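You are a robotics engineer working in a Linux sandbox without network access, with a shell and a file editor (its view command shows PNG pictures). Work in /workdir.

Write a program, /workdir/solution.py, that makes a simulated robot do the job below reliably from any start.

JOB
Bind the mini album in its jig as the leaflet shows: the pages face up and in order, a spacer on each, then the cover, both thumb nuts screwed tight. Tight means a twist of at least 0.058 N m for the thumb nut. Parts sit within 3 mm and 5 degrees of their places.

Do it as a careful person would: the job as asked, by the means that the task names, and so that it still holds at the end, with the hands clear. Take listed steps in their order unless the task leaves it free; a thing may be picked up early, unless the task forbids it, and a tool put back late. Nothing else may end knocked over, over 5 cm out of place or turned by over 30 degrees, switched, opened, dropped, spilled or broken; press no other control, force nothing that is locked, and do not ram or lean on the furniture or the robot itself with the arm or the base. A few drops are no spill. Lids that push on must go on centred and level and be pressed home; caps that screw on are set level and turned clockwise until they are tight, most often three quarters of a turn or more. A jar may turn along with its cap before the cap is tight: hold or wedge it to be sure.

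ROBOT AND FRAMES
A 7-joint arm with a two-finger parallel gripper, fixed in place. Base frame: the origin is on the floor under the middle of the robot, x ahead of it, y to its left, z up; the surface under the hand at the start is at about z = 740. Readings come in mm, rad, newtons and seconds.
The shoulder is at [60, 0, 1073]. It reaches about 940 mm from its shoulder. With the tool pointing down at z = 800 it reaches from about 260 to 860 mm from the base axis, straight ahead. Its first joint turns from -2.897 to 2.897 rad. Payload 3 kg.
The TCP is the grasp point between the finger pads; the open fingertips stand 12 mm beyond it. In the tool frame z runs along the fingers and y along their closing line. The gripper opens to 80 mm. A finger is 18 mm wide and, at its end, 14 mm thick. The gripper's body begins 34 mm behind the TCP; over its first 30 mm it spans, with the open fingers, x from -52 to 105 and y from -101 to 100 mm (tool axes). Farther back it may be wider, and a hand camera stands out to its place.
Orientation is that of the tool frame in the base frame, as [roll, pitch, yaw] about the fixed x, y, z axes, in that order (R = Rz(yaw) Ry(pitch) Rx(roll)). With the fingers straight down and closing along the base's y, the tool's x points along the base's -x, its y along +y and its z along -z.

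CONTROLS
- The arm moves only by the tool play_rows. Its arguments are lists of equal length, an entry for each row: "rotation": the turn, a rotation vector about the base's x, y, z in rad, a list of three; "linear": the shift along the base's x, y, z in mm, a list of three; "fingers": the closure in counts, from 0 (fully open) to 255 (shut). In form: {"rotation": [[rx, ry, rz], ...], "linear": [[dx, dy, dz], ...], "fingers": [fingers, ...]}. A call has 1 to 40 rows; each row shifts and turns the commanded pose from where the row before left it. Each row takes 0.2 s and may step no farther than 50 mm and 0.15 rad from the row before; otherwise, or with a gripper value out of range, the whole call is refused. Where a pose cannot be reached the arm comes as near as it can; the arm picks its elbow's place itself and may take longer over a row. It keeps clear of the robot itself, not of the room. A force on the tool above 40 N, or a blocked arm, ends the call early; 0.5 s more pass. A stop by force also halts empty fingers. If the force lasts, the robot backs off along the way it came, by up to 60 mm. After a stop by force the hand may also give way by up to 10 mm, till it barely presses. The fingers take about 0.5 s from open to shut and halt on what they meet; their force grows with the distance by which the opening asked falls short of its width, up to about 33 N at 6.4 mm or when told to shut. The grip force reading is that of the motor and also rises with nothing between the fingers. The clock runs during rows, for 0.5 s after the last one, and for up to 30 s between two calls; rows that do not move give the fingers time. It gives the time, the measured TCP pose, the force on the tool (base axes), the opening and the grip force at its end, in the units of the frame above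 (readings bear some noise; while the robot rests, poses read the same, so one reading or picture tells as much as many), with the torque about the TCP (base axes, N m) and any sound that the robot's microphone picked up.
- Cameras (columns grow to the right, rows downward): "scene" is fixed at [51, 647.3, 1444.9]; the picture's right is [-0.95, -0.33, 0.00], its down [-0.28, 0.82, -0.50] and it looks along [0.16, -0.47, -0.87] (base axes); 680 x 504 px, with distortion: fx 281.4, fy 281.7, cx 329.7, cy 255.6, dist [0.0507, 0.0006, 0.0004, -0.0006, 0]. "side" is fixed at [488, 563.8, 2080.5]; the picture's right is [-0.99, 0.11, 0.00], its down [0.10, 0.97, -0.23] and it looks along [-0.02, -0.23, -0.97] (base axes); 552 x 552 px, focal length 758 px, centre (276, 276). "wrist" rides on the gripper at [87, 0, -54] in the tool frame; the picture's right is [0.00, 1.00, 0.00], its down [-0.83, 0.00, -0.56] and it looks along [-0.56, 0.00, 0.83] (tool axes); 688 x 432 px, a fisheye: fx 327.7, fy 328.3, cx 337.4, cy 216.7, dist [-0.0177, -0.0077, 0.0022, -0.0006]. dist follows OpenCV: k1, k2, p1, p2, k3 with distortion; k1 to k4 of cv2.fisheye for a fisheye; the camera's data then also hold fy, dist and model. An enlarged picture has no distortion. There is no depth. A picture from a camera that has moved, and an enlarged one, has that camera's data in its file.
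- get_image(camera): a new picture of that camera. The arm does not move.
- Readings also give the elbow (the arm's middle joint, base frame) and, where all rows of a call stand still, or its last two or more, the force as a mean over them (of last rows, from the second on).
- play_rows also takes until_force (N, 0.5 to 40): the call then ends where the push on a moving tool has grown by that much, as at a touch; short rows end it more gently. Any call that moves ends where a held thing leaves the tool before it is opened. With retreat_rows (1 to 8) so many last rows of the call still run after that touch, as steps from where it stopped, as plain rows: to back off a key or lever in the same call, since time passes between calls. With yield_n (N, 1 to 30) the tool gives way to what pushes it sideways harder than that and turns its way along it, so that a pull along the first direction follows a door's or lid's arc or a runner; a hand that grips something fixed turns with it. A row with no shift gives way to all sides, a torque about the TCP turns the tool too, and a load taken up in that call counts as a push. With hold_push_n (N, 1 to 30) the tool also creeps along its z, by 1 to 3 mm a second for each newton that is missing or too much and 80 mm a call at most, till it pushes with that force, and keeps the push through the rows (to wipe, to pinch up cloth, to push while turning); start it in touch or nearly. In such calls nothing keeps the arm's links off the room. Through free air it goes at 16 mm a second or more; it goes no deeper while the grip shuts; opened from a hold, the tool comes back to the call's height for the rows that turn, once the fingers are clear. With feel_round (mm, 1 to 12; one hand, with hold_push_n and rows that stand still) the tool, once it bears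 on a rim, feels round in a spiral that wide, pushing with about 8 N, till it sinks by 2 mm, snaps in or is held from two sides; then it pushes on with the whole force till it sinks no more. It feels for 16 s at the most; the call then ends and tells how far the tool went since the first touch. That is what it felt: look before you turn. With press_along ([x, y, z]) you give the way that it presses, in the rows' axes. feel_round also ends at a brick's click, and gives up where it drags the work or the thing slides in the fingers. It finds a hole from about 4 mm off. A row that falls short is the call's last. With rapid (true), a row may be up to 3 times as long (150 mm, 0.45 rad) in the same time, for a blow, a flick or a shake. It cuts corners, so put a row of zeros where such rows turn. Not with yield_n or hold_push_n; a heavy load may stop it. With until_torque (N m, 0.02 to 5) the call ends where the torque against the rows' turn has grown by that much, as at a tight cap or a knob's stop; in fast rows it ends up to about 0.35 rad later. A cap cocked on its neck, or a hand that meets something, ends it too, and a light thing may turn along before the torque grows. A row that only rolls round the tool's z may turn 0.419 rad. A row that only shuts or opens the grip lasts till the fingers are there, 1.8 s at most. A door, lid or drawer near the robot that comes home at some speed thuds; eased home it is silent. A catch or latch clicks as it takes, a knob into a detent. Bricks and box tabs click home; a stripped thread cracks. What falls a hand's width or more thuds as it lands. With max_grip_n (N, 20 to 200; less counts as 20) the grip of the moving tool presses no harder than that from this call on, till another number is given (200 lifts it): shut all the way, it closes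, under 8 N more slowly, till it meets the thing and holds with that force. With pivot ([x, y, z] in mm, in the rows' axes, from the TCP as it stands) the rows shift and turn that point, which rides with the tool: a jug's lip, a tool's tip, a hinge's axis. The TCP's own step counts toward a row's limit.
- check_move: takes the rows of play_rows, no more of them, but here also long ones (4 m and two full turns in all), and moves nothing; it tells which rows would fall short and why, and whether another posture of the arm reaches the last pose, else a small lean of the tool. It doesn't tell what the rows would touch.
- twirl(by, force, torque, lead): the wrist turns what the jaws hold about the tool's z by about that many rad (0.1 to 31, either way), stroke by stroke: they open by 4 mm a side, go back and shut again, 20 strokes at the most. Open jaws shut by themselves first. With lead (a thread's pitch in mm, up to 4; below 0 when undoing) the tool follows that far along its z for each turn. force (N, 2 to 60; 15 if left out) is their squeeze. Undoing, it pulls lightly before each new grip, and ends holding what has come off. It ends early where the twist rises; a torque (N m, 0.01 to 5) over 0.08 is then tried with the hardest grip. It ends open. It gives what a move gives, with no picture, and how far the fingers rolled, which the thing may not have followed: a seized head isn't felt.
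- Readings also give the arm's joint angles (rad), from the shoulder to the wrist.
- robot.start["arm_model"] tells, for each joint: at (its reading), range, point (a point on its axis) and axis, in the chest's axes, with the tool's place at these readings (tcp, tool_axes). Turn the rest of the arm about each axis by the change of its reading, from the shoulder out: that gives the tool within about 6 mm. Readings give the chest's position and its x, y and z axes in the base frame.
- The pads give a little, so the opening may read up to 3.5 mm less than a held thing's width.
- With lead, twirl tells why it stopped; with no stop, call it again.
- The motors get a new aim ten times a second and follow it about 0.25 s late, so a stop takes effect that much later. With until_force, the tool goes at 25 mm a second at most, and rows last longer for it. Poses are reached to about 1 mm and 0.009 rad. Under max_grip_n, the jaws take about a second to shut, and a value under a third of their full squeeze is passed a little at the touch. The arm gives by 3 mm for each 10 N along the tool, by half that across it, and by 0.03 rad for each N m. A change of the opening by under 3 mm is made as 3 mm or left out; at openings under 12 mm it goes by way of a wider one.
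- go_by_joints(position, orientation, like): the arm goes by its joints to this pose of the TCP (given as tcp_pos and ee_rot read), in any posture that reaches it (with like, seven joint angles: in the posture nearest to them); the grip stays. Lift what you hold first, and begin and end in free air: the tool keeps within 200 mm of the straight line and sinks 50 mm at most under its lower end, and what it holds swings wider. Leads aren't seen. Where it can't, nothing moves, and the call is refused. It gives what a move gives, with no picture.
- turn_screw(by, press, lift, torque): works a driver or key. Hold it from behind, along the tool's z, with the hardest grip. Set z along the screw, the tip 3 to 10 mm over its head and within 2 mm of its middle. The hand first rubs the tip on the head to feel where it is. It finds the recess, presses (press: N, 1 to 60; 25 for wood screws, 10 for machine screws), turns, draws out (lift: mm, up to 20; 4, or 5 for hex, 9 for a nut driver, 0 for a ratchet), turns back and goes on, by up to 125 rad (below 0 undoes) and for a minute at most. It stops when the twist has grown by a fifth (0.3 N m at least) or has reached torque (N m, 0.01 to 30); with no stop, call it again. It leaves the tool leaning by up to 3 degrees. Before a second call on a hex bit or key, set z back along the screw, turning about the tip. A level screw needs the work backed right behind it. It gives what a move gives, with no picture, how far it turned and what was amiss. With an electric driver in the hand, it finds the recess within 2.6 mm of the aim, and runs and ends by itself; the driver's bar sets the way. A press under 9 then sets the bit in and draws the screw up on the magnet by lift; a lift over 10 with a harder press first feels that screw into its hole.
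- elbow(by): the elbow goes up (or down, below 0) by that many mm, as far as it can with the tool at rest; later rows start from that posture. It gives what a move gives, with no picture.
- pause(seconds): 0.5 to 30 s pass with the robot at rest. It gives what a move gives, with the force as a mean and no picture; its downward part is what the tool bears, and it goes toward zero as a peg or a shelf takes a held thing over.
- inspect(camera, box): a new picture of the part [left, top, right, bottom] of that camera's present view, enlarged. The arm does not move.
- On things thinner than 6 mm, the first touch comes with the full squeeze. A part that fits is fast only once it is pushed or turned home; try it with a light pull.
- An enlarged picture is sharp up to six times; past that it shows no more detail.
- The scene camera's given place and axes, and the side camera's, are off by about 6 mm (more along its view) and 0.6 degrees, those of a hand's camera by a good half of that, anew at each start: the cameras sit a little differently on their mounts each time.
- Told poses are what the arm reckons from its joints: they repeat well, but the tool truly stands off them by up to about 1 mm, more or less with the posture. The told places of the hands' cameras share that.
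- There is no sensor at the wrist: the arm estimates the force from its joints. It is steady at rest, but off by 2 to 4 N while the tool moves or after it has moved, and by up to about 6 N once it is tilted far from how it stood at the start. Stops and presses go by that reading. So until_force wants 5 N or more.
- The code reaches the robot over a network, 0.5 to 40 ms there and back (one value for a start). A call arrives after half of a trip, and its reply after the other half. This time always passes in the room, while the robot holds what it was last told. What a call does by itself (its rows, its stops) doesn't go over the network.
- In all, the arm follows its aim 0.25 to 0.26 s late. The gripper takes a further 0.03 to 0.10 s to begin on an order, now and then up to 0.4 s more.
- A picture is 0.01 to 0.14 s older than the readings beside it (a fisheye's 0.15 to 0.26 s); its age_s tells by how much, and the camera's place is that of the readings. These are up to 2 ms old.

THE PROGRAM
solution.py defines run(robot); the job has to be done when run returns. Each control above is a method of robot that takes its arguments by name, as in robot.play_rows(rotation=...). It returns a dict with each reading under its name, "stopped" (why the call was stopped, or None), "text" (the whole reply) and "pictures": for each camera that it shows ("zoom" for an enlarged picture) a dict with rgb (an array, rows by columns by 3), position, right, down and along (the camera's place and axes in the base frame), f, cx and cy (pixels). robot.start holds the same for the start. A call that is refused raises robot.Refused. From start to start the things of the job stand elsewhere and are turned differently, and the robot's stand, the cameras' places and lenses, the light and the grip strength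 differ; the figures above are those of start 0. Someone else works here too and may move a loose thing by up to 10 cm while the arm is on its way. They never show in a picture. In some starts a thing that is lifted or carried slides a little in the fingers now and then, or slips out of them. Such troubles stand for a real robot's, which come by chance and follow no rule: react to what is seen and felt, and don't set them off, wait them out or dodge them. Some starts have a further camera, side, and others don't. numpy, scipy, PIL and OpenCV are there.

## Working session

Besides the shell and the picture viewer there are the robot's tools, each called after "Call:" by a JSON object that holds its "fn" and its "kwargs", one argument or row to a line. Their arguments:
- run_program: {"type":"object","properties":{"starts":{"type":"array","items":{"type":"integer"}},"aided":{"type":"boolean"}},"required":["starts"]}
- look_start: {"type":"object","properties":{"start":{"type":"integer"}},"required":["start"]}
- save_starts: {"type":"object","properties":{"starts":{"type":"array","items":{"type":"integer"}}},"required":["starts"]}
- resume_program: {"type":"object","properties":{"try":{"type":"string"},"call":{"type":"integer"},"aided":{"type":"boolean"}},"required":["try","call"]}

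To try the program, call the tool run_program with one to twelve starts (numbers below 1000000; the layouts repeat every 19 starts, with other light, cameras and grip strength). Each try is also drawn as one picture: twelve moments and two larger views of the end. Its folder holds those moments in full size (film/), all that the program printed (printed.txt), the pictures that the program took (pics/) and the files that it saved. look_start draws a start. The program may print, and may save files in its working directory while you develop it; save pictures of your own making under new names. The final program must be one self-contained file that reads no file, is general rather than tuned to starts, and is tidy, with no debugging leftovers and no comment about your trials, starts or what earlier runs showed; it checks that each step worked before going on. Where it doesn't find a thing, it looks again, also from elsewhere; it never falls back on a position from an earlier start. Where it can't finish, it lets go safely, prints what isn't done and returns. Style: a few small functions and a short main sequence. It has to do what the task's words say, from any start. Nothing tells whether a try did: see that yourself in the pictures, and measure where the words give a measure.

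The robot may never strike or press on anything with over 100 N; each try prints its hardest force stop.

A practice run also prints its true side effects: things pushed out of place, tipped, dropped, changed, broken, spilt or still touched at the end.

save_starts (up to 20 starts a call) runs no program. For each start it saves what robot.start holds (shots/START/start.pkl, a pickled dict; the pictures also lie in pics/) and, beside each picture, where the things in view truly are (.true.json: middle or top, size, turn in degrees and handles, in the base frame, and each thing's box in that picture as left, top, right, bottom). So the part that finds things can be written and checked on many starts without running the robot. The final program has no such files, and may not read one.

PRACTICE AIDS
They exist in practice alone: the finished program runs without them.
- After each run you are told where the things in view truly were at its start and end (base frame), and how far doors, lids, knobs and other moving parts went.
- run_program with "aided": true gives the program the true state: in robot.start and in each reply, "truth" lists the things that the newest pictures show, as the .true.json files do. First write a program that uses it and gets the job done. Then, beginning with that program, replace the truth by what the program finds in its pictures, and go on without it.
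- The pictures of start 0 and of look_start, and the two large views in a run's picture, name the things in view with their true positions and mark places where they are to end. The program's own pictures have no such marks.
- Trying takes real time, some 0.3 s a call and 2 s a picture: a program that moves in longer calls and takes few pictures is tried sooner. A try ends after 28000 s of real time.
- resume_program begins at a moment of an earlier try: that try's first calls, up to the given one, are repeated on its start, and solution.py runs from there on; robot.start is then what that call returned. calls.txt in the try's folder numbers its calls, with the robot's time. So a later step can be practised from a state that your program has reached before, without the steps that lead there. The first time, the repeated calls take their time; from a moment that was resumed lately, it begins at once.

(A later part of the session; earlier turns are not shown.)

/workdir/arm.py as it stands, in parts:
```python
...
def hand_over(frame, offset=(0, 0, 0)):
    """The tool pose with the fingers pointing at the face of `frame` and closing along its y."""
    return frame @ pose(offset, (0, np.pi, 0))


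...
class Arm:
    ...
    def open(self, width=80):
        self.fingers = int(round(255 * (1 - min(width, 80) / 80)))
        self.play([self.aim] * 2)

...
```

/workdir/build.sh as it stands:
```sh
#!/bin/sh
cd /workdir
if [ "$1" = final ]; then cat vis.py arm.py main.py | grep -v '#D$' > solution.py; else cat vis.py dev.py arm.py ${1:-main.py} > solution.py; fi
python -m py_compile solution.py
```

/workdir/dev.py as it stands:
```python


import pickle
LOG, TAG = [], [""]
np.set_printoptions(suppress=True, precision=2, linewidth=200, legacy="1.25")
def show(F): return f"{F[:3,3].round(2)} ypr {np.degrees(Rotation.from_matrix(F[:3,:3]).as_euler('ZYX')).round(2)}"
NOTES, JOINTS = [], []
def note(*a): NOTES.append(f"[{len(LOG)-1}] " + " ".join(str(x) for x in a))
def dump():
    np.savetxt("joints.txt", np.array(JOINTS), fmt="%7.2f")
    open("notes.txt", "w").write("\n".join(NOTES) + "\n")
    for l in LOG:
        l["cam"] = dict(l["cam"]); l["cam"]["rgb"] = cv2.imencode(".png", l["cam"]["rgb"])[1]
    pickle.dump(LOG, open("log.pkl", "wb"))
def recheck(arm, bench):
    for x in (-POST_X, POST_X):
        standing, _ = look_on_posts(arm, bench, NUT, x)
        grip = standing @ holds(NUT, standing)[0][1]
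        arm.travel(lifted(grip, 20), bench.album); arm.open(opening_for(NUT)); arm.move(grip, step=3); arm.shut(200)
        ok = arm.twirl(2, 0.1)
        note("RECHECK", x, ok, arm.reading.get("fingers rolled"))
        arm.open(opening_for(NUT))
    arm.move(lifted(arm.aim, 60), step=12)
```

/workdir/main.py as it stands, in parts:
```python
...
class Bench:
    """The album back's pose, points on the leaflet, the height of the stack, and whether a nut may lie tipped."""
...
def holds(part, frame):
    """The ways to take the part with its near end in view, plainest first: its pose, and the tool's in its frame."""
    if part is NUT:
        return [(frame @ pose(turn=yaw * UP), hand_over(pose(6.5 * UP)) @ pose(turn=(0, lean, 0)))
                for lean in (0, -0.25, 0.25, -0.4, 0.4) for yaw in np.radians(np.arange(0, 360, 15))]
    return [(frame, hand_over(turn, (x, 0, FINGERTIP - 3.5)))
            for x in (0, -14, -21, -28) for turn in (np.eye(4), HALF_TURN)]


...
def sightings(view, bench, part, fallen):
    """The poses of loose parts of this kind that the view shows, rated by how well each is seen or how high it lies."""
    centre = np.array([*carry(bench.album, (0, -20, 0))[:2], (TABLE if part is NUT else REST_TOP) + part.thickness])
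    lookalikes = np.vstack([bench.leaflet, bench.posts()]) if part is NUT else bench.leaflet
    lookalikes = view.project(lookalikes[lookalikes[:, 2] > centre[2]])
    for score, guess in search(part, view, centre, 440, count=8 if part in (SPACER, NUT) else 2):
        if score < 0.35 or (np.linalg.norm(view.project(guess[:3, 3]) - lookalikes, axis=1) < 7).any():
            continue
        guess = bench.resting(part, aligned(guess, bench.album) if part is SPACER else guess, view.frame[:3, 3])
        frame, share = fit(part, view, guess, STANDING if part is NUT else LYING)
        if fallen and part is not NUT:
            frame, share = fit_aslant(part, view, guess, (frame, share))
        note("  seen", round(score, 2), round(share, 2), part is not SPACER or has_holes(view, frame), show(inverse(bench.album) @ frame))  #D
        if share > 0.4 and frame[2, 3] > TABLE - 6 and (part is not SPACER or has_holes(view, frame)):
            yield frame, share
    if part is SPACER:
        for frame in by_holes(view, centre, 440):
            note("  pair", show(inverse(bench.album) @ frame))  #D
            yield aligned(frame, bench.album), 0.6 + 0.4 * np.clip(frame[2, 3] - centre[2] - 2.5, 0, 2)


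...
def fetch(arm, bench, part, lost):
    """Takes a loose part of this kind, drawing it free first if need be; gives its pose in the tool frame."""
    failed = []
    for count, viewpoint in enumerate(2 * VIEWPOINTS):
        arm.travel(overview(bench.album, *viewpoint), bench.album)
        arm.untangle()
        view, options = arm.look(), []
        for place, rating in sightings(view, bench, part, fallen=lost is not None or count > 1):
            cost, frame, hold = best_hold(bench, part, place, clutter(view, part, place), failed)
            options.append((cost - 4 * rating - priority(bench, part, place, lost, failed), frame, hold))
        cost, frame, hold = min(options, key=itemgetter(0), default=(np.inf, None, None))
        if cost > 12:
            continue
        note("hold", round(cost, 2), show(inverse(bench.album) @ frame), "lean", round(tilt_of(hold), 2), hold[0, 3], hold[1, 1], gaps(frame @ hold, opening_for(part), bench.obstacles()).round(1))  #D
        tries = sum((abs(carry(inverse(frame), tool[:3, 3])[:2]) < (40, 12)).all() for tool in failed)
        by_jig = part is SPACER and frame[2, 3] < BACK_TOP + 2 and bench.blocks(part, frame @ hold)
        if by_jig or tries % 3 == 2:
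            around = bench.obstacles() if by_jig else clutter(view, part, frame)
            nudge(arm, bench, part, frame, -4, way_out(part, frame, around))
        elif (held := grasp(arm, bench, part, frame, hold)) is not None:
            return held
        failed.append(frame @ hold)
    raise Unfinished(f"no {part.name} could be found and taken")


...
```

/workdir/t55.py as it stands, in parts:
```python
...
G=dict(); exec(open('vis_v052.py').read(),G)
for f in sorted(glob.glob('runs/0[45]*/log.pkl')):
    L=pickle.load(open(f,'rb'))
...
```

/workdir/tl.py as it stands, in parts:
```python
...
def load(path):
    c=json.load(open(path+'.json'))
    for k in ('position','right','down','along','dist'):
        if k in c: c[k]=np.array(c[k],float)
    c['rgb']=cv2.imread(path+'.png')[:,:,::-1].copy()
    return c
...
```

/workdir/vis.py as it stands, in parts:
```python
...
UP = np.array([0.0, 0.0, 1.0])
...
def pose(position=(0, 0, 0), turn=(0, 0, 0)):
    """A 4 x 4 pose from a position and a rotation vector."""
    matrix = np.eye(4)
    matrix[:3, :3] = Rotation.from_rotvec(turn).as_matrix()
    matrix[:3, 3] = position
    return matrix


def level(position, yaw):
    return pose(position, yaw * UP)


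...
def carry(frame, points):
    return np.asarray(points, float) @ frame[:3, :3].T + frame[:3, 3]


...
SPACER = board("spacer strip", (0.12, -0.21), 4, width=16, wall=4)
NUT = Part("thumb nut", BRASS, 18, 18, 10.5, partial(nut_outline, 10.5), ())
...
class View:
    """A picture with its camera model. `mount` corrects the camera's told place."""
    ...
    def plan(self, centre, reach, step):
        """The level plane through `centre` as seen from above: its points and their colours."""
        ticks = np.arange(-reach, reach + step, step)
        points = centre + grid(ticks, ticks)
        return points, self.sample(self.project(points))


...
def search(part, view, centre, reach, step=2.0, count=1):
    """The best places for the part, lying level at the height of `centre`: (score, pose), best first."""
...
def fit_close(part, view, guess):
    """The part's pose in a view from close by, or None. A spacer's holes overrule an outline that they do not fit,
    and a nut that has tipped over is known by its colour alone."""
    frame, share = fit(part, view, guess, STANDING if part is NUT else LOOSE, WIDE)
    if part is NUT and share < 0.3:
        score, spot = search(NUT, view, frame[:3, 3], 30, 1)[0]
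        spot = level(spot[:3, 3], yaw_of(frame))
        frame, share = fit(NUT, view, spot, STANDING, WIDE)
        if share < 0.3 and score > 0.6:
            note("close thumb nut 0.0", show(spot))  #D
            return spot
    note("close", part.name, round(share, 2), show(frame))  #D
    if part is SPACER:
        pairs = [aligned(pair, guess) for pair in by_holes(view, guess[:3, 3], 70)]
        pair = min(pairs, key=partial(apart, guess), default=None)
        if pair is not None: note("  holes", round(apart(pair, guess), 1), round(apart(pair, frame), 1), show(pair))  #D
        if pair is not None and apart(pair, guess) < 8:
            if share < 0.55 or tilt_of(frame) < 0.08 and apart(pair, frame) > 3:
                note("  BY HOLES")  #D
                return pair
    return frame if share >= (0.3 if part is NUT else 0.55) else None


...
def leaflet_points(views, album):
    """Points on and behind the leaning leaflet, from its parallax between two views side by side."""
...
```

View /workdir/v/a.png

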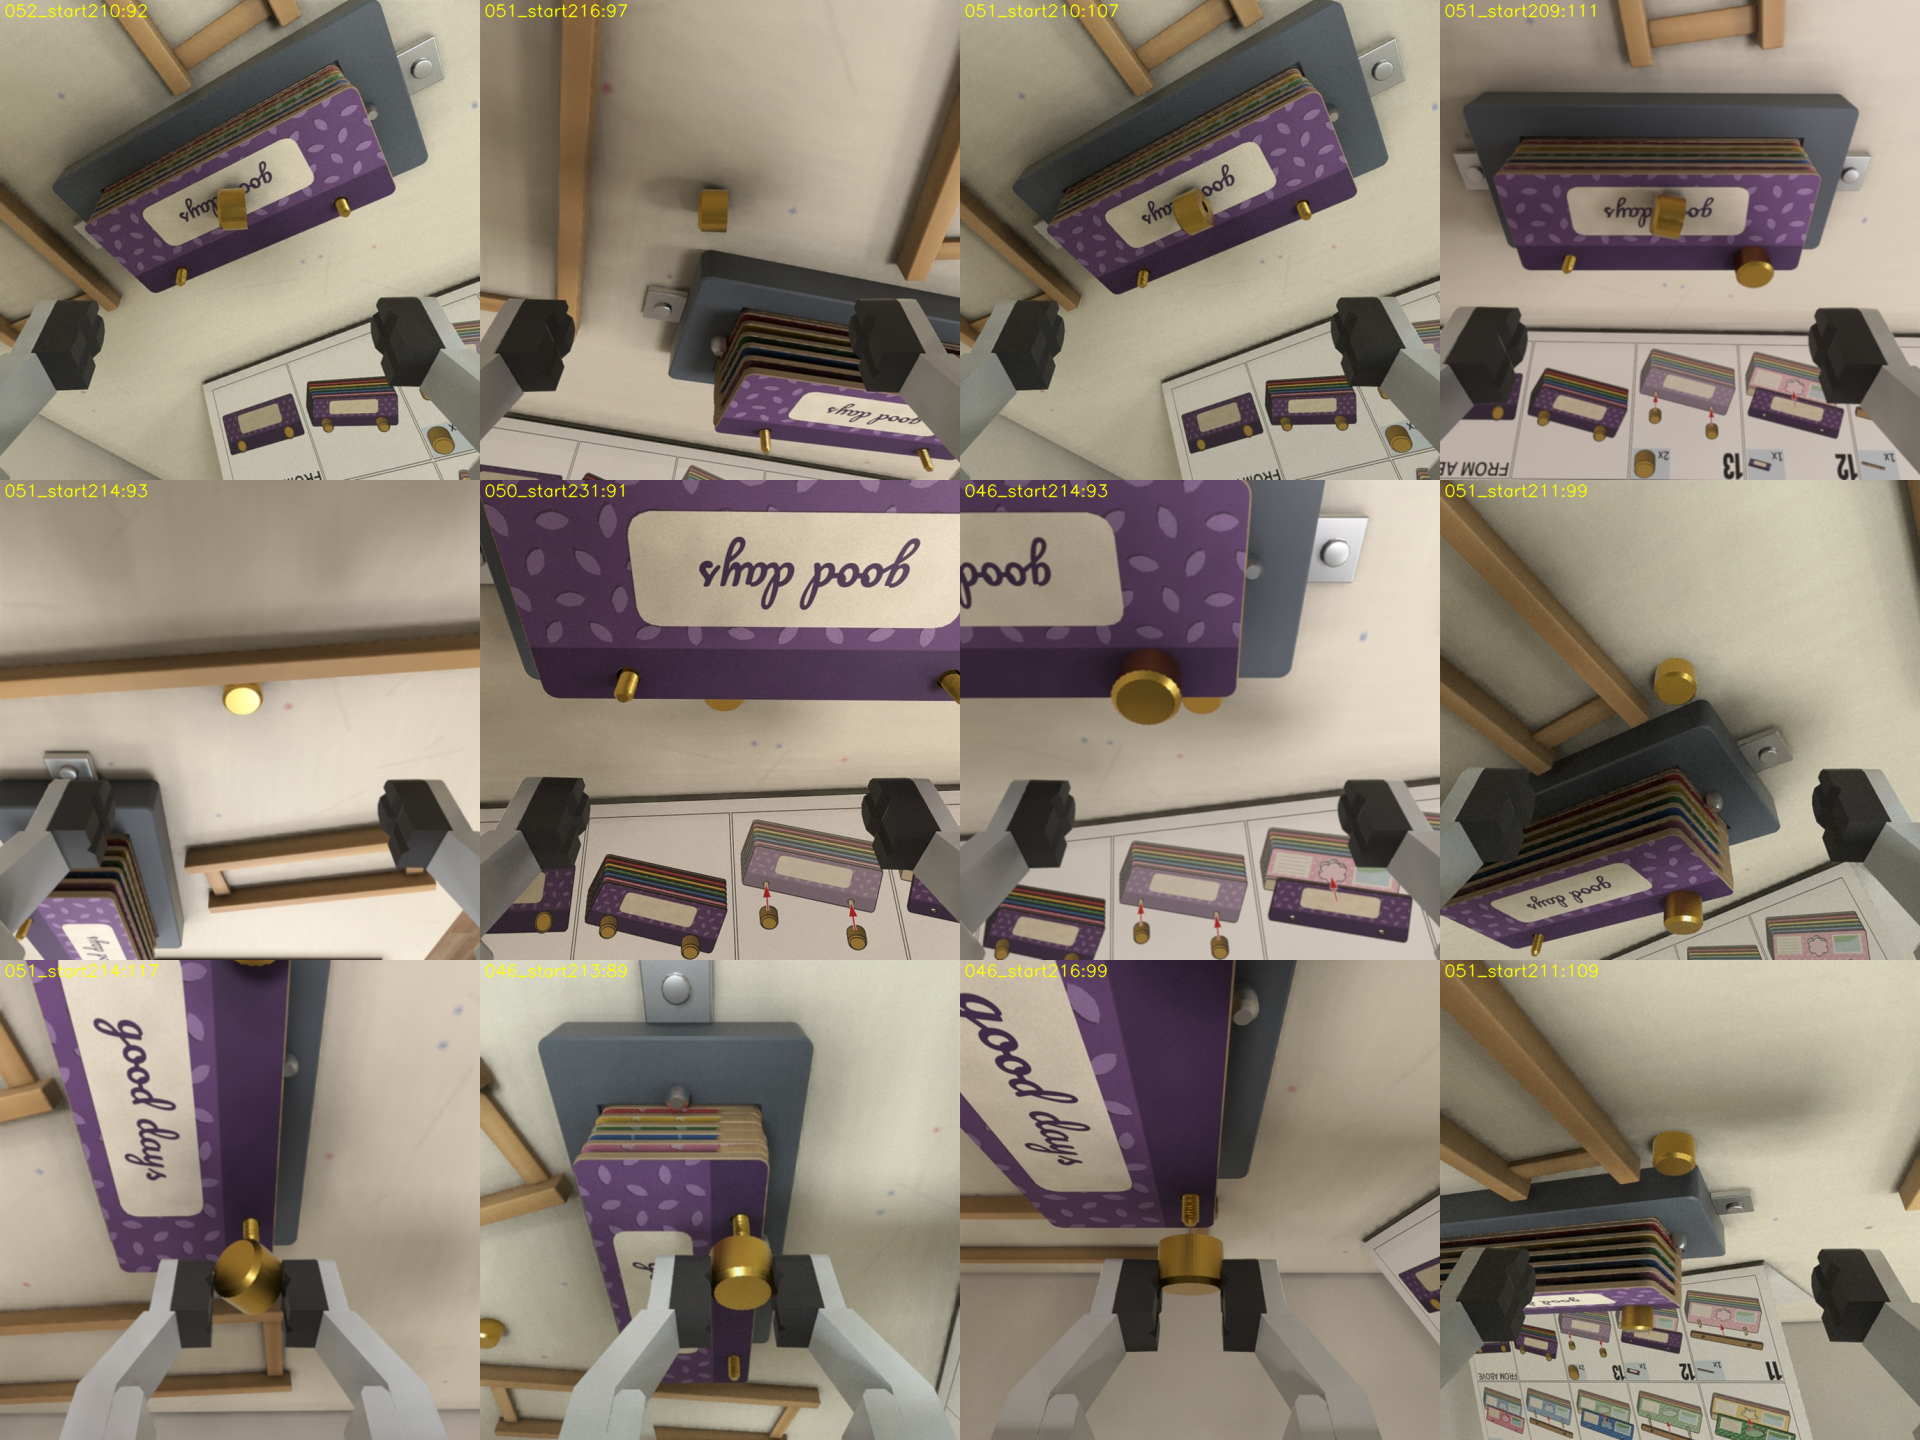

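```bash
cd /workdir && python - <<'EOF'
s=open('main.py').read()
def rep(a,b):
    global s
    assert s.count(a)==1,a
    s=s.replace(a,b)
rep('''        return [(frame @ pose(turn=yaw * UP), hand_over(pose(6.5 * UP)) @ pose(turn=(0, lean, 0)))
                for lean in (0, -0.25, 0.25, -0.4, 0.4) for yaw in np.radians(np.arange(0, 360, 15))]
''','''        return [(frame @ pose(turn=yaw * UP), hand_over(pose(6.5 * UP)) @ pose((x, 0, 0), (0, lean, 0)))
                for x, lean in ((0, 0), (-4, -0.12), (4, 0.12), (0, -0.25), (0, 0.25), (0, -0.4), (0, 0.4))
                for yaw in np.radians(np.arange(0, 360, 15))]
''')
rep('''            yield frame, share
    if part is SPACER:''','''            yield frame, share
        elif part is NUT and score > 0.55:
            yield guess, 0
    if part is SPACER:''')
rep("if by_jig or tries % 3 == 2:","if by_jig or tries % 3 == 2 and part is not NUT:")
open('main.py','w').write(s)
s=open('vis.py').read()
rep('''    and a nut that has tipped over is known by its colour alone."""''','''    and a nut that has tipped over or mirrors the lamp is known by its colour alone."""''')
open('vis.py','w').write(s)
EOF
cat > t57.py <<'EOF'
exec(open('vis.py').read()); exec(open('dev.py').read()); exec(open('arm.py').read()); exec(open('main.py').read())
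for f,h in holds(NUT,np.eye(4))[::24]:
    print(h[:3,3].round(1), carry(h,[(0,0,12),(9,0,12),(-9,0,12)]).round(1).tolist())
import pickle, glob
# colour-only candidates in logged overviews: are any of them not a nut?
tiles=[]
for f in sorted(glob.glob('runs/0[45]*/log.pkl')):
    L=pickle.load(open(f,'rb'))
    import re
    t=open(f.replace('log.pkl','notes.txt')).read()
    m=re.search(r'mount .* album \[([^\]]*)\] ypr \[([^\]]*)\]',t)
    album=level(np.array(m[1].split(),float),np.radians(float(m[2].split()[0])))
    def V(l):
        cam=dict(l['cam']); cam['rgb']=cv2.imdecode(cam['rgb'],1); return View(cam,l['mount'],l['white'])
    pair=[V(l) for l in L if l['cam'].get('model')=='fisheye' and l['tag']==''][-2:]
    for v in pair: v.mount=L[-1]['mount']
    bench=Bench(album,leaflet_points(pair,album),33)
    for k,l in enumerate(L):
        if not l['tag'].startswith('nut') or l['cam'].get('model')!='fisheye': continue
        v=V(l)
        for p,r in sightings(v,bench,NUT,False):
            if r==0:
                print(f.split('/')[1],k,p[:3,3].round(),flush=True)
                tiles.append(np.uint8(np.clip(v.plan(p[:3,3],32,0.4)[1]*v.white-8,0,255))[...,::-1])
while len(tiles)%8: tiles.append(tiles[0]*0)
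cv2.imwrite('v/a.png',np.vstack([np.hstack(tiles[i:i+8]) for i in range(0,len(tiles),8)]))
EOF
python t57.py
```

```text
[0.  0.  6.5] [[0.0, 0.0, -5.5], [-9.0, 0.0, -5.5], [9.0, 0.0, -5.5]]
[4.  0.  6.5] [[5.4, 0.0, -5.4], [-3.5, 0.0, -6.5], [14.4, 0.0, -4.3]]
[-4.   0.   6.5] [[-5.4, 0.0, -5.4], [-14.4, 0.0, -4.3], [3.5, 0.0, -6.5]]
[0.  0.  6.5] [[3.0, 0.0, -5.1], [-5.8, 0.0, -7.4], [11.7, 0.0, -2.9]]
[0.  0.  6.5] [[-3.0, 0.0, -5.1], [-11.7, 0.0, -2.9], [5.8, 0.0, -7.4]]
[0.  0.  6.5] [[4.7, 0.0, -4.6], [-3.6, 0.0, -8.1], [13.0, 0.0, -1.0]]
[0.  0.  6.5] [[-4.7, 0.0, -4.6], [-13.0, 0.0, -1.0], [3.6, 0.0, -8.1]]
046_start217 94 [820. 221. 750.]
046_start218 100 [ 230. -662.  750.]
051_start209 107 [548. 320. 802.]
051_start209 112 [547. 321. 802.]
051_start210 91 [588. 288. 802.]
051_start210 97 [586. 288. 802.]
051_start211 90 [416. 311. 750.]
051_start211 97 [416. 311. 750.]
051_start211 107 [416. 311. 750.]
051_start217 100 [820. 221. 750.]
051_start217 113 [820. 223. 750.]
052_start211 90 [416. 293. 750.]
052_start211 97 [414. 291. 750.]
052_start218 94 [ 230. -662.  750.]
052_start219 105 [426.  -8. 750.]
052_start219 106 [426.  -4. 750.]
052_start219 111 [428.  -8. 750.]
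052_start219 112 [426.  -4. 750.]
```

View /workdir/v/a.png

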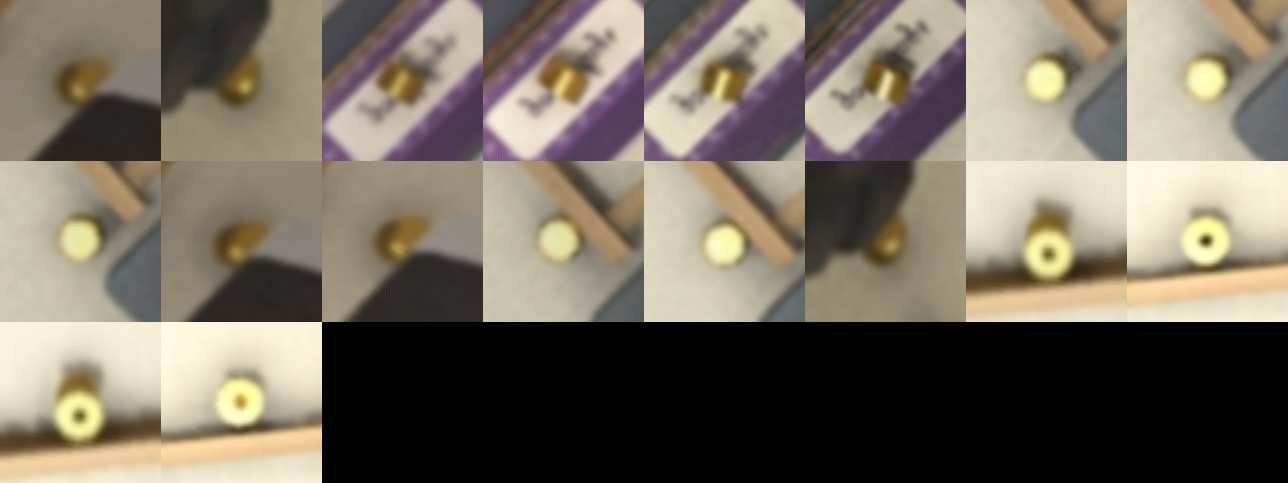

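```bash
cd /workdir && (cat main.py stage.py; echo "SEED = 0") > main_stage.py; ./build.sh main_stage.py; df -h /workdir | tail -1
```

```text
/dev/vda        252G  8.7G   73G  11% /
```

Call:
{"fn": "run_program", "kwargs": {
  "starts": [211,219,220,223,226,227],
  "aided": true
}}

```text
start 211: the program ran to its end; ended at 1019 s after 469 calls; force stops 0; side effects: none; picture: runs/053_start211/film.png
truly, at the start (base frame, mm): heart page middle [262.0, 381.0, 755.0], turned -42.0 degrees; spacer strip middle [362.0, 169.0, 754.0], turned -41.0 degrees; star page middle [532.0, 13.0, 755.0], turned -54.0 degrees; spacer strip middle [384.0, 194.0, 754.0], turned -41.0 degrees; leaf page middle [199.0, 316.0, 755.0], turned -45.0 degrees; spacer strip middle [407.0, 220.0, 754.0], turned -41.0 degrees; butterfly page middle [672.0, 125.0, 755.0], turned -48.0 degrees; spacer strip middle [429.0, 245.0, 754.0], turned -41.0 degrees; flower page middle [324.0, 445.0, 755.0], turned -46.0 degrees; spacer strip middle [451.0, 271.0, 754.0], turned -41.0 degrees; album cover middle [602.0, 69.0, 753.0], turned -50.0 degrees; thumb nut middle [648.0, 286.0, 746.0], turned 63.0 degrees; thumb nut middle [497.0, 160.0, 746.0], turned 32.0 degrees; page rest middle [262.0, 381.0, 746.0], turned -44.0 degrees; album back middle [524.0, 293.0, 778.0], turned -45.0 degrees; spacer rest middle [407.0, 220.0, 746.0], turned -41.0 degrees
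truly, at the end (base frame, mm): heart page middle [524.0, 294.0, 762.0], turned -45.0 degrees; spacer strip middle [539.0, 308.0, 781.0], turned -45.0 degrees; star page middle [525.0, 293.0, 768.0], turned -45.0 degrees; spacer strip middle [539.0, 308.0, 775.0], turned -45.0 degrees; leaf page middle [525.0, 293.0, 774.0], turned -45.0 degrees; spacer strip middle [539.0, 308.0, 769.0], turned -45.0 degrees; butterfly page middle [525.0, 294.0, 780.0], turned -45.0 degrees; spacer strip middle [539.0, 308.0, 763.0], turned -45.0 degrees; flower page middle [524.0, 294.0, 786.0], turned -45.0 degrees; spacer strip middle [540.0, 308.0, 787.0], turned -45.0 degrees; album cover middle [525.0, 293.0, 790.0], turned -45.0 degrees; thumb nut middle [415.0, 295.0, 746.0], turned 134.0 degrees; thumb nut middle [508.0, 340.0, 797.0], turned -90.0 degrees; album back middle [525.0, 293.0, 778.0], turned -45.0 degrees; page rest middle [602.0, 69.0, 746.0], turned -51.0 degrees; spacer rest middle [407.0, 219.0, 746.0], turned -41.0 degrees
The thumb nut slipped out of the fingers; looking for it.
Stopped: no thumb nut could be found and taken. Not done: thumb nut, last tightening of both nuts

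start 219: the program ran to its end; ended at 1402 s after 566 calls; force stops 0; side effects: none; picture: runs/053_start219/film.png
truly, at the start (base frame, mm): heart page middle [444.0, 59.0, 755.0], turned -93.0 degrees; spacer strip middle [298.0, -128.0, 754.0], turned -93.0 degrees; star page middle [369.0, -379.0, 755.0], turned -90.0 degrees; spacer strip middle [332.0, -130.0, 754.0], turned -93.0 degrees; leaf page middle [354.0, 67.0, 755.0], turned -96.0 degrees; spacer strip middle [366.0, -132.0, 754.0], turned -93.0 degrees; butterfly page middle [548.0, -371.0, 755.0], turned -84.0 degrees; spacer strip middle [400.0, -134.0, 754.0], turned -93.0 degrees; flower page middle [533.0, 51.0, 755.0], turned -97.0 degrees; spacer strip middle [434.0, -136.0, 754.0], turned -93.0 degrees; album cover middle [458.0, -375.0, 753.0], turned -86.0 degrees; thumb nut middle [680.0, 111.0, 746.0], turned -61.0 degrees; thumb nut middle [620.0, -68.0, 746.0], turned 85.0 degrees; page rest middle [458.0, -375.0, 746.0], turned -87.0 degrees; spacer rest middle [366.0, -132.0, 746.0], turned -93.0 degrees; album back middle [528.0, -163.0, 778.0], turned -90.0 degrees
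truly, at the end (base frame, mm): heart page middle [528.0, -162.0, 762.0], turned -90.0 degrees; spacer strip middle [549.0, -163.0, 786.0], turned -90.0 degrees; star page middle [528.0, -163.0, 768.0], turned -90.0 degrees; spacer strip middle [549.0, -163.0, 781.0], turned -90.0 degrees; leaf page middle [528.0, -163.0, 774.0], turned -90.0 degrees; spacer strip middle [549.0, -163.0, 775.0], turned -90.0 degrees; butterfly page middle [528.0, -162.0, 780.0], turned -90.0 degrees; spacer strip middle [549.0, -163.0, 769.0], turned -90.0 degrees; flower page middle [528.0, -163.0, 785.0], turned -90.0 degrees; spacer strip middle [549.0, -163.0, 763.0], turned -90.0 degrees; album cover middle [528.0, -163.0, 790.0], turned -90.0 degrees; thumb nut middle [549.0, -208.0, 797.0], turned 133.0 degrees; thumb nut middle [549.0, -118.0, 797.0], turned 162.0 degrees; album back middle [528.0, -163.0, 778.0], turned -90.0 degrees; spacer rest middle [366.0, -132.0, 746.0], turned -93.0 degrees; page rest middle [458.0, -375.0, 746.0], turned -87.0 degrees
The leaf page slipped out of the fingers; looking for it.
The thumb nut slipped out of the fingers; looking for it.
The thumb nut slipped out of the fingers; looking for it.

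start 220: the program ran to its end; ended at 1292 s after 520 calls; force stops 0; side effects: none; picture: runs/053_start220/film.png
truly, at the start (base frame, mm): heart page middle [408.0, 21.0, 755.0], turned -81.0 degrees; spacer strip middle [313.0, -175.0, 754.0], turned -82.0 degrees; star page middle [320.0, -450.0, 755.0], turned -87.0 degrees; spacer strip middle [347.0, -170.0, 754.0], turned -82.0 degrees; leaf page middle [319.0, 10.0, 755.0], turned -84.0 degrees; spacer strip middle [380.0, -166.0, 754.0], turned -82.0 degrees; butterfly page middle [499.0, -430.0, 755.0], turned -81.0 degrees; spacer strip middle [414.0, -161.0, 754.0], turned -82.0 degrees; flower page middle [497.0, 31.0, 755.0], turned -85.0 degrees; spacer strip middle [448.0, -157.0, 754.0], turned -82.0 degrees; album cover middle [410.0, -440.0, 753.0], turned -83.0 degrees; thumb nut middle [617.0, -266.0, 746.0], turned 136.0 degrees; thumb nut middle [461.0, -276.0, 746.0], turned -70.0 degrees; page rest middle [410.0, -440.0, 746.0], turned -84.0 degrees; spacer rest middle [380.0, -166.0, 746.0], turned -82.0 degrees; album back middle [528.0, -213.0, 778.0], turned -90.0 degrees
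truly, at the end (base frame, mm): heart page middle [528.0, -213.0, 762.0], turned -90.0 degrees; spacer strip middle [548.0, -214.0, 786.0], turned -90.0 degrees; star page middle [528.0, -213.0, 768.0], turned -90.0 degrees; spacer strip middle [548.0, -214.0, 781.0], turned -90.0 degrees; leaf page middle [528.0, -213.0, 774.0], turned -90.0 degrees; spacer strip middle [549.0, -213.0, 775.0], turned -90.0 degrees; butterfly page middle [528.0, -214.0, 780.0], turned -90.0 degrees; spacer strip middle [548.0, -213.0, 763.0], turned -90.0 degrees; flower page middle [528.0, -214.0, 785.0], turned -90.0 degrees; spacer strip middle [549.0, -213.0, 769.0], turned -90.0 degrees; album cover middle [528.0, -214.0, 790.0], turned -90.0 degrees; thumb nut middle [549.0, -169.0, 797.0], turned -43.0 degrees; thumb nut middle [549.0, -259.0, 797.0], turned -81.0 degrees; album back middle [528.0, -214.0, 778.0], turned -90.0 degrees; spacer rest middle [380.0, -166.0, 746.0], turned -82.0 degrees; page rest middle [410.0, -440.0, 746.0], turned -84.0 degrees
The thumb nut slipped out of the fingers; looking for it.
The thumb nut slipped out of the fingers; looking for it.

start 223: the program ran to its end; ended at 1283 s after 521 calls; force stops 0; side effects: none; picture: runs/053_start223/film.png
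truly, at the start (base frame, mm): heart page middle [387.0, 378.0, 755.0], turned -44.0 degrees; spacer strip middle [368.0, 148.0, 754.0], turned -56.0 degrees; star page middle [639.0, 22.0, 755.0], turned -47.0 degrees; spacer strip middle [396.0, 167.0, 754.0], turned -56.0 degrees; leaf page middle [322.0, 315.0, 755.0], turned -47.0 degrees; spacer strip middle [424.0, 186.0, 754.0], turned -56.0 degrees; butterfly page middle [764.0, 151.0, 755.0], turned -41.0 degrees; spacer strip middle [452.0, 205.0, 754.0], turned -56.0 degrees; flower page middle [451.0, 440.0, 755.0], turned -48.0 degrees; spacer strip middle [480.0, 225.0, 754.0], turned -56.0 degrees; album cover middle [702.0, 86.0, 753.0], turned -43.0 degrees; thumb nut middle [245.0, 379.0, 746.0], turned -103.0 degrees; thumb nut middle [540.0, 110.0, 746.0], turned 158.0 degrees; spacer rest middle [424.0, 186.0, 746.0], turned -56.0 degrees
truly, at the end (base frame, mm): heart page middle [560.0, 258.0, 762.0], turned -45.0 degrees; spacer strip middle [574.0, 272.0, 786.0], turned -45.0 degrees; star page middle [560.0, 258.0, 768.0], turned -45.0 degrees; spacer strip middle [574.0, 273.0, 781.0], turned -44.0 degrees; leaf page middle [560.0, 258.0, 774.0], turned -45.0 degrees; spacer strip middle [574.0, 272.0, 775.0], turned -45.0 degrees; butterfly page middle [559.0, 258.0, 780.0], turned -45.0 degrees; spacer strip middle [574.0, 272.0, 769.0], turned -45.0 degrees; flower page middle [560.0, 258.0, 785.0], turned -45.0 degrees; spacer strip middle [574.0, 272.0, 763.0], turned -45.0 degrees; album cover middle [560.0, 257.0, 790.0], turned -45.0 degrees; thumb nut middle [542.0, 305.0, 797.0], turned 103.0 degrees; thumb nut middle [606.0, 241.0, 797.0], turned -65.0 degrees; album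 back middle [560.0, 258.0, 778.0], turned -45.0 degrees; spacer rest middle [425.0, 186.0, 746.0], turned -56.0 degrees; page rest middle [387.0, 378.0, 746.0], turned -46.0 degrees
The thumb nut slipped out of the fingers; looking for it.
The thumb nut slipped out of the fingers; looking for it.
The thumb nut slipped out of the fingers; looking for it.

start 226: the program ran to its end; ended at 1298 s after 518 calls; force stops 0; side effects: none; picture: runs/053_start226/film.png
truly, at the start (base frame, mm): heart page middle [378.0, 542.0, 755.0], turned -52.0 degrees; spacer strip middle [408.0, 242.0, 754.0], turned -42.0 degrees; star page middle [595.0, 122.0, 755.0], turned -47.0 degrees; spacer strip middle [431.0, 267.0, 754.0], turned -42.0 degrees; leaf page middle [305.0, 489.0, 755.0], turned -55.0 degrees; spacer strip middle [454.0, 293.0, 754.0], turned -42.0 degrees; butterfly page middle [720.0, 252.0, 755.0], turned -41.0 degrees; spacer strip middle [476.0, 318.0, 754.0], turned -42.0 degrees; flower page middle [451.0, 595.0, 755.0], turned -56.0 degrees; spacer strip middle [499.0, 343.0, 754.0], turned -42.0 degrees; album cover middle [658.0, 187.0, 753.0], turned -43.0 degrees; thumb nut middle [528.0, 519.0, 746.0], turned -30.0 degrees; thumb nut middle [458.0, 446.0, 746.0], turned -109.0 degrees; spacer rest middle [454.0, 293.0, 746.0], turned -42.0 degrees; album back middle [559.0, 400.0, 778.0], turned -45.0 degrees; page rest middle [378.0, 542.0, 746.0], turned -54.0 degrees
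truly, at the end (base frame, mm): heart page middle [560.0, 399.0, 762.0], turned -45.0 degrees; spacer strip middle [574.0, 414.0, 786.0], turned -45.0 degrees; star page middle [560.0, 399.0, 768.0], turned -45.0 degrees; spacer strip middle [574.0, 414.0, 781.0], turned -45.0 degrees; leaf page middle [560.0, 399.0, 774.0], turned -45.0 degrees; spacer strip middle [574.0, 414.0, 775.0], turned -45.0 degrees; butterfly page middle [559.0, 399.0, 780.0], turned -45.0 degrees; spacer strip middle [574.0, 414.0, 769.0], turned -45.0 degrees; flower page middle [559.0, 399.0, 785.0], turned -45.0 degrees; spacer strip middle [574.0, 414.0, 763.0], turned -45.0 degrees; album cover middle [559.0, 399.0, 790.0], turned -45.0 degrees; thumb nut middle [542.0, 446.0, 797.0], turned -54.0 degrees; thumb nut middle [606.0, 382.0, 797.0], turned 149.0 degrees; album back middle [559.0, 399.0, 778.0], turned -45.0 degrees; spacer rest middle [454.0, 293.0, 746.0], turned -42.0 degrees; page rest middle [378.0, 542.0, 746.0], turned -54.0 degrees
The butterfly page slipped out of the fingers; looking for it.
The thumb nut slipped out of the fingers; looking for it.
The thumb nut slipped out of the fingers; looking for it.

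start 227: the program ran to its end; ended at 1317 s after 497 calls; force stops 0; side effects: none; picture: runs/053_start227/film.png
truly, at the start (base frame, mm): heart page middle [382.0, 455.0, 755.0], turned -56.0 degrees; spacer strip middle [421.0, 144.0, 754.0], turned -41.0 degrees; star page middle [590.0, 36.0, 755.0], turned -53.0 degrees; spacer strip middle [444.0, 170.0, 754.0], turned -41.0 degrees; leaf page middle [306.0, 407.0, 755.0], turned -59.0 degrees; spacer strip middle [466.0, 195.0, 754.0], turned -41.0 degrees; butterfly page middle [729.0, 151.0, 755.0], turned -47.0 degrees; spacer strip middle [489.0, 221.0, 754.0], turned -41.0 degrees; flower page middle [458.0, 502.0, 755.0], turned -60.0 degrees; spacer strip middle [511.0, 246.0, 754.0], turned -41.0 degrees; album cover middle [660.0, 93.0, 753.0], turned -49.0 degrees; thumb nut middle [619.0, 402.0, 746.0], turned 36.0 degrees; thumb nut middle [782.0, 210.0, 746.0], turned -19.0 degrees; spacer rest middle [466.0, 195.0, 746.0], turned -41.0 degrees; page rest middle [660.0, 93.0, 746.0], turned -50.0 degrees
truly, at the end (base frame, mm): heart page middle [559.0, 329.0, 762.0], turned -45.0 degrees; spacer strip middle [574.0, 343.0, 786.0], turned -45.0 degrees; star page middle [559.0, 329.0, 768.0], turned -45.0 degrees; spacer strip middle [574.0, 343.0, 781.0], turned -45.0 degrees; leaf page middle [559.0, 329.0, 774.0], turned -45.0 degrees; spacer strip middle [574.0, 343.0, 775.0], turned -45.0 degrees; butterfly page middle [559.0, 328.0, 780.0], turned -45.0 degrees; spacer strip middle [574.0, 344.0, 769.0], turned -45.0 degrees; flower page middle [559.0, 329.0, 785.0], turned -45.0 degrees; spacer strip middle [574.0, 344.0, 763.0], turned -45.0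 degrees; album cover middle [559.0, 328.0, 790.0], turned -45.0 degrees; thumb nut middle [542.0, 375.0, 797.0], turned 171.0 degrees; thumb nut middle [606.0, 312.0, 797.0], turned -73.0 degrees; album back middle [559.0, 329.0, 778.0], turned -45.0 degrees; spacer rest middle [466.0, 195.0, 746.0], turned -41.0 degrees; leaflet middle [735.0, 491.0, 873.0], turned -41.0 degrees
The thumb nut slipped out of the fingers; looking for it.
The thumb nut slipped out of the fingers; looking for it.
```

```bash
cd /workdir && for s in 211; do echo == $s; awk '/STAGED/{f=1} f' runs/053_start$s/notes.txt | grep -v -e '   lie' -e twirl -e STOP | cut -c1-150 | tail -70; done; grep -e 'hold .*lean 0.12' runs/053_*/notes.txt | cut -c1-170
```

```text
== 211
[88] STAGED 1 drop
[89] PLACED thumb nut [-0.02 -0.   -1.76] ypr [ 0. -0.  0.] [0.06, 0.04] 598.5
[90]   seen 0.77 0.79 True [  75.63 -115.22   -8.39] ypr [44.82 -0.02  0.  ]
[90]   seen 0.56 0.25 True [-79.23 -76.75  -8.4 ] ypr [44.82 -0.02  0.  ]
[90] hold -3.53 [-79.37 -76.32  -8.4 ] ypr [74.82 -0.02 -0.01] lean 0.12 4.0 1.0 [12.3 27.  18.7 48.  84.3]
[91] close thumb nut 0.94 [415.23 295.52 750.47] ypr [30.  0. -0.]
[91] at grip [-1.4 -0.4 10.6] [0.3, 0.1, 1.5]
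[91] GRASP FAILED 27.8
[92]   seen 0.79 0.69 True [  75.34 -114.4    -8.39] ypr [44.83 -0.02  0.  ]
[92]   seen 0.54 0.21 True [-81.77 -77.    -8.38] ypr [44.82 -0.02  0.  ]
[92] hold -2.29 [  75.34 -114.4    -8.39] ypr [89.83 -0.02 -0.01] lean 0.0 0.0 1.0 [59.1 47.  33.3 68.1 81.1]
[93] close thumb nut 0.98 [497.36 160.1  750.31] ypr [45. -0.  0.]
[93] at grip [-0.1  0.2 -2.3] [-0.3, -1.3, 0.0]
[95] LIE 0 [-0.08  0.09 -0.54] ypr [-0.  0.  0.]
[96] close thumb nut 0.9 [519.4  287.25 801.58] ypr [-44.82   0.01  -0.02]
[96] at grip [-0.2  0.4  0.5] [0.2, 0.3, 0.7]
[97] nut in hand [-0.17  0.27 -0.24] 0.6
[97] on tip [-0.3  0.1  0.2] [-0.2, 0.3, 0.0] [0. 0.]
[98] PLACED thumb nut [-0.53  0.    0.32] ypr [-0. -0. -0.] [1.0, 1.0] 826.6
[99]   seen 0.53 0.29 True [-79.1  -76.47  -8.39] ypr [44.82 -0.02  0.  ]
[100]   seen 0.59 0.19 True [-81.61 -76.87  -8.39] ypr [44.82 -0.02  0.  ]
[100] hold 2.88 [-79.37 -76.32  -8.4 ] ypr [44.82 -0.02  0.  ] lean 0.0 0.0 1.0 [ 4.5 19.  13.1 40.  73.1]
[101] close thumb nut 0.94 [415.25 295.15 750.52] ypr [ 0. -0. -0.]
[101] at grip [0.2 0.1 7.5] [-0.3, -0.7, 0.8]
[101] GRASP FAILED 27.8
[102]   seen 0.77 0.69 True [-78.37 -75.27  -8.42] ypr [44.83 -0.02  0.  ]
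[102] hold 0.09 [-78.37 -75.27  -8.42] ypr [74.83 -0.02 -0.01] lean 0.12 4.0 1.0 [11.  25.7 18.5 46.7 84.1]
[103] close thumb nut 1.0 [415.46 295.36 750.46] ypr [30. -0. -0.]
[103] at grip [-0.3 -0.3  8.7] [-0.4, -0.3, 1.5]
[103] GRASP FAILED 28.3
[104]   seen 0.82 0.52 True [-78.51 -76.26  -8.4 ] ypr [44.83 -0.02  0.  ]
[104] hold 0.49 [-78.51 -76.26  -8.4 ] ypr [-135.17    0.02   -0.  ] lean 0.0 0.0 1.0 [ 4.2 18.4 39.4 10.5 73.1]
[105] close thumb nut 0.69 [415.18 295.21 750.42] ypr [-180.   -0.    0.]
[105] at grip [ 0.1 -0.1  8.1] [-0.5, -0.2, 2.0]
[105] GRASP FAILED 28.3
[106]   seen 0.76 0.81 True [-78.01 -75.99  -8.42] ypr [44.83 -0.02  0.  ]
[106] hold 0.25 [-78.01 -75.99  -8.42] ypr [-105.17    0.02    0.01] lean 0.0 0.0 1.0 [15.5 26.4 46.1  4.1 73.1]
[107] close thumb nut 0.85 [415.26 295.18 750.37] ypr [-150.    0.    0.]
[107] at grip [ 0.3 -0.8  7.8] [-0.5, -0.9, 0.8]
[107] GRASP FAILED 27.8
[109]   seen 0.59 0.27 True [-79.3  -76.64  -8.4 ] ypr [44.82 -0.02  0.  ]
[109] hold 3.66 [-79.37 -76.32  -8.4 ] ypr [104.82  -0.01  -0.02] lean 0.0 0.0 1.0 [12.8  2.1 13.1 34.4 73.1]
[110] close thumb nut 0.98 [415.29 295.6  750.38] ypr [60. -0. -0.]
[110] at grip [0.5 0.5 7.8] [0.2, -1.0, 0.6]
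[110] GRASP FAILED 28.3
[111]   seen 0.6 0.29 True [-82.04 -76.74  -8.38] ypr [44.82 -0.02  0.  ]
[111] hold 3.94 [-79.37 -76.32  -8.4 ] ypr [-120.18    0.02    0.  ] lean 0.4 0.0 1.0 [  8.6  34.6  53.4  36.6 105.6]
[112] close thumb nut 0.67 [414.81 295.21 750.49] ypr [-165.   -0.   -0.]
[112] at grip [-4.  -0.9  9.7] [-0.4, -0.6, -0.6]
[112] GRASP FAILED 27.6
[113]   seen 0.79 1.0 True [-78.85 -76.05  -8.42] ypr [44.82 -0.02  0.  ]
[113] hold -0.28 [-78.85 -76.05  -8.42] ypr [-90.18   0.02   0.01] lean 0.4 0.0 1.0 [ 19.4  36.   57.   37.2 104.5]
[114] close thumb nut 0.6 [414.96 295.1  750.48] ypr [-135.    0.    0.]
[114] at grip [-3.3 -2.4  9.9] [-3.1, -2.2, 5.9]
[114] GRASP FAILED 27.6
[115]   seen 0.81 0.6 True [-78.53 -76.66  -8.4 ] ypr [44.82 -0.02  0.  ]
[115] hold 1.73 [-78.53 -76.66  -8.4 ] ypr [134.82  -0.    -0.02] lean 0.0 0.0 1.0 [ 3.2 -1.9 23.7 22.9 73.1]
[116] close thumb nut 0.73 [415.21 295.56 750.39] ypr [90. -0. -0.]
[116] at grip [0.7 0.1 7.7] [-0.2, -0.5, 1.3]
[116] GRASP FAILED 28.1
[117]   seen 0.78 0.92 True [-78.15 -76.    -8.42] ypr [44.83 -0.02  0.  ]
[117] hold 0.91 [-78.15 -76.    -8.42] ypr [74.83 -0.02 -0.01] lean 0.25 0.0 0.9999999999999999 [14.3 16.4 -0.8 37.4 48. ]
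[118] close thumb nut 0.85 [415.26 295.44 750.37] ypr [30. -0. -0.]
[118] at grip [1.9 0.8 9.4] [-0.5, -0.5, 2.6]
[118] GRASP FAILED 28.1
runs/053_start211/notes.txt:[90] hold -3.53 [-79.37 -76.32  -8.4 ] ypr [74.82 -0.02 -0.01] lean 0.12 4.0 1.0 [12.3 27.  18.7 48.  84.3]
runs/053_start211/notes.txt:[102] hold 0.09 [-78.37 -75.27  -8.42] ypr [74.83 -0.02 -0.01] lean 0.12 4.0 1.0 [11.  25.7 18.5 46.7 84.1]
runs/053_start226/notes.txt:[99] hold -0.81 [-102.46  -40.37   -7.65] ypr [15.13  0.01  0.03] lean 0.12 -4.0 1.0 [ 5.3 12.9  6.7 33.9 64.1]
runs/053_start227/notes.txt:[104] hold -8.04 [  73.05 -145.93   -8.05] ypr [ 0.67 -0.06  0.1 ] lean 0.12 4.0 1.0 [71.7 15.  83.7 74.7 73.2]
```

```bash
cd /workdir && sed -i 's/if by_jig or tries % 3 == 2 and part is not NUT:/if by_jig or tries % 3 == 2:/' main.py && (cat main.py stage.py; echo "SEED = 0") > main_stage.py; ./build.sh main_stage.py
```

```text
(no output)
```

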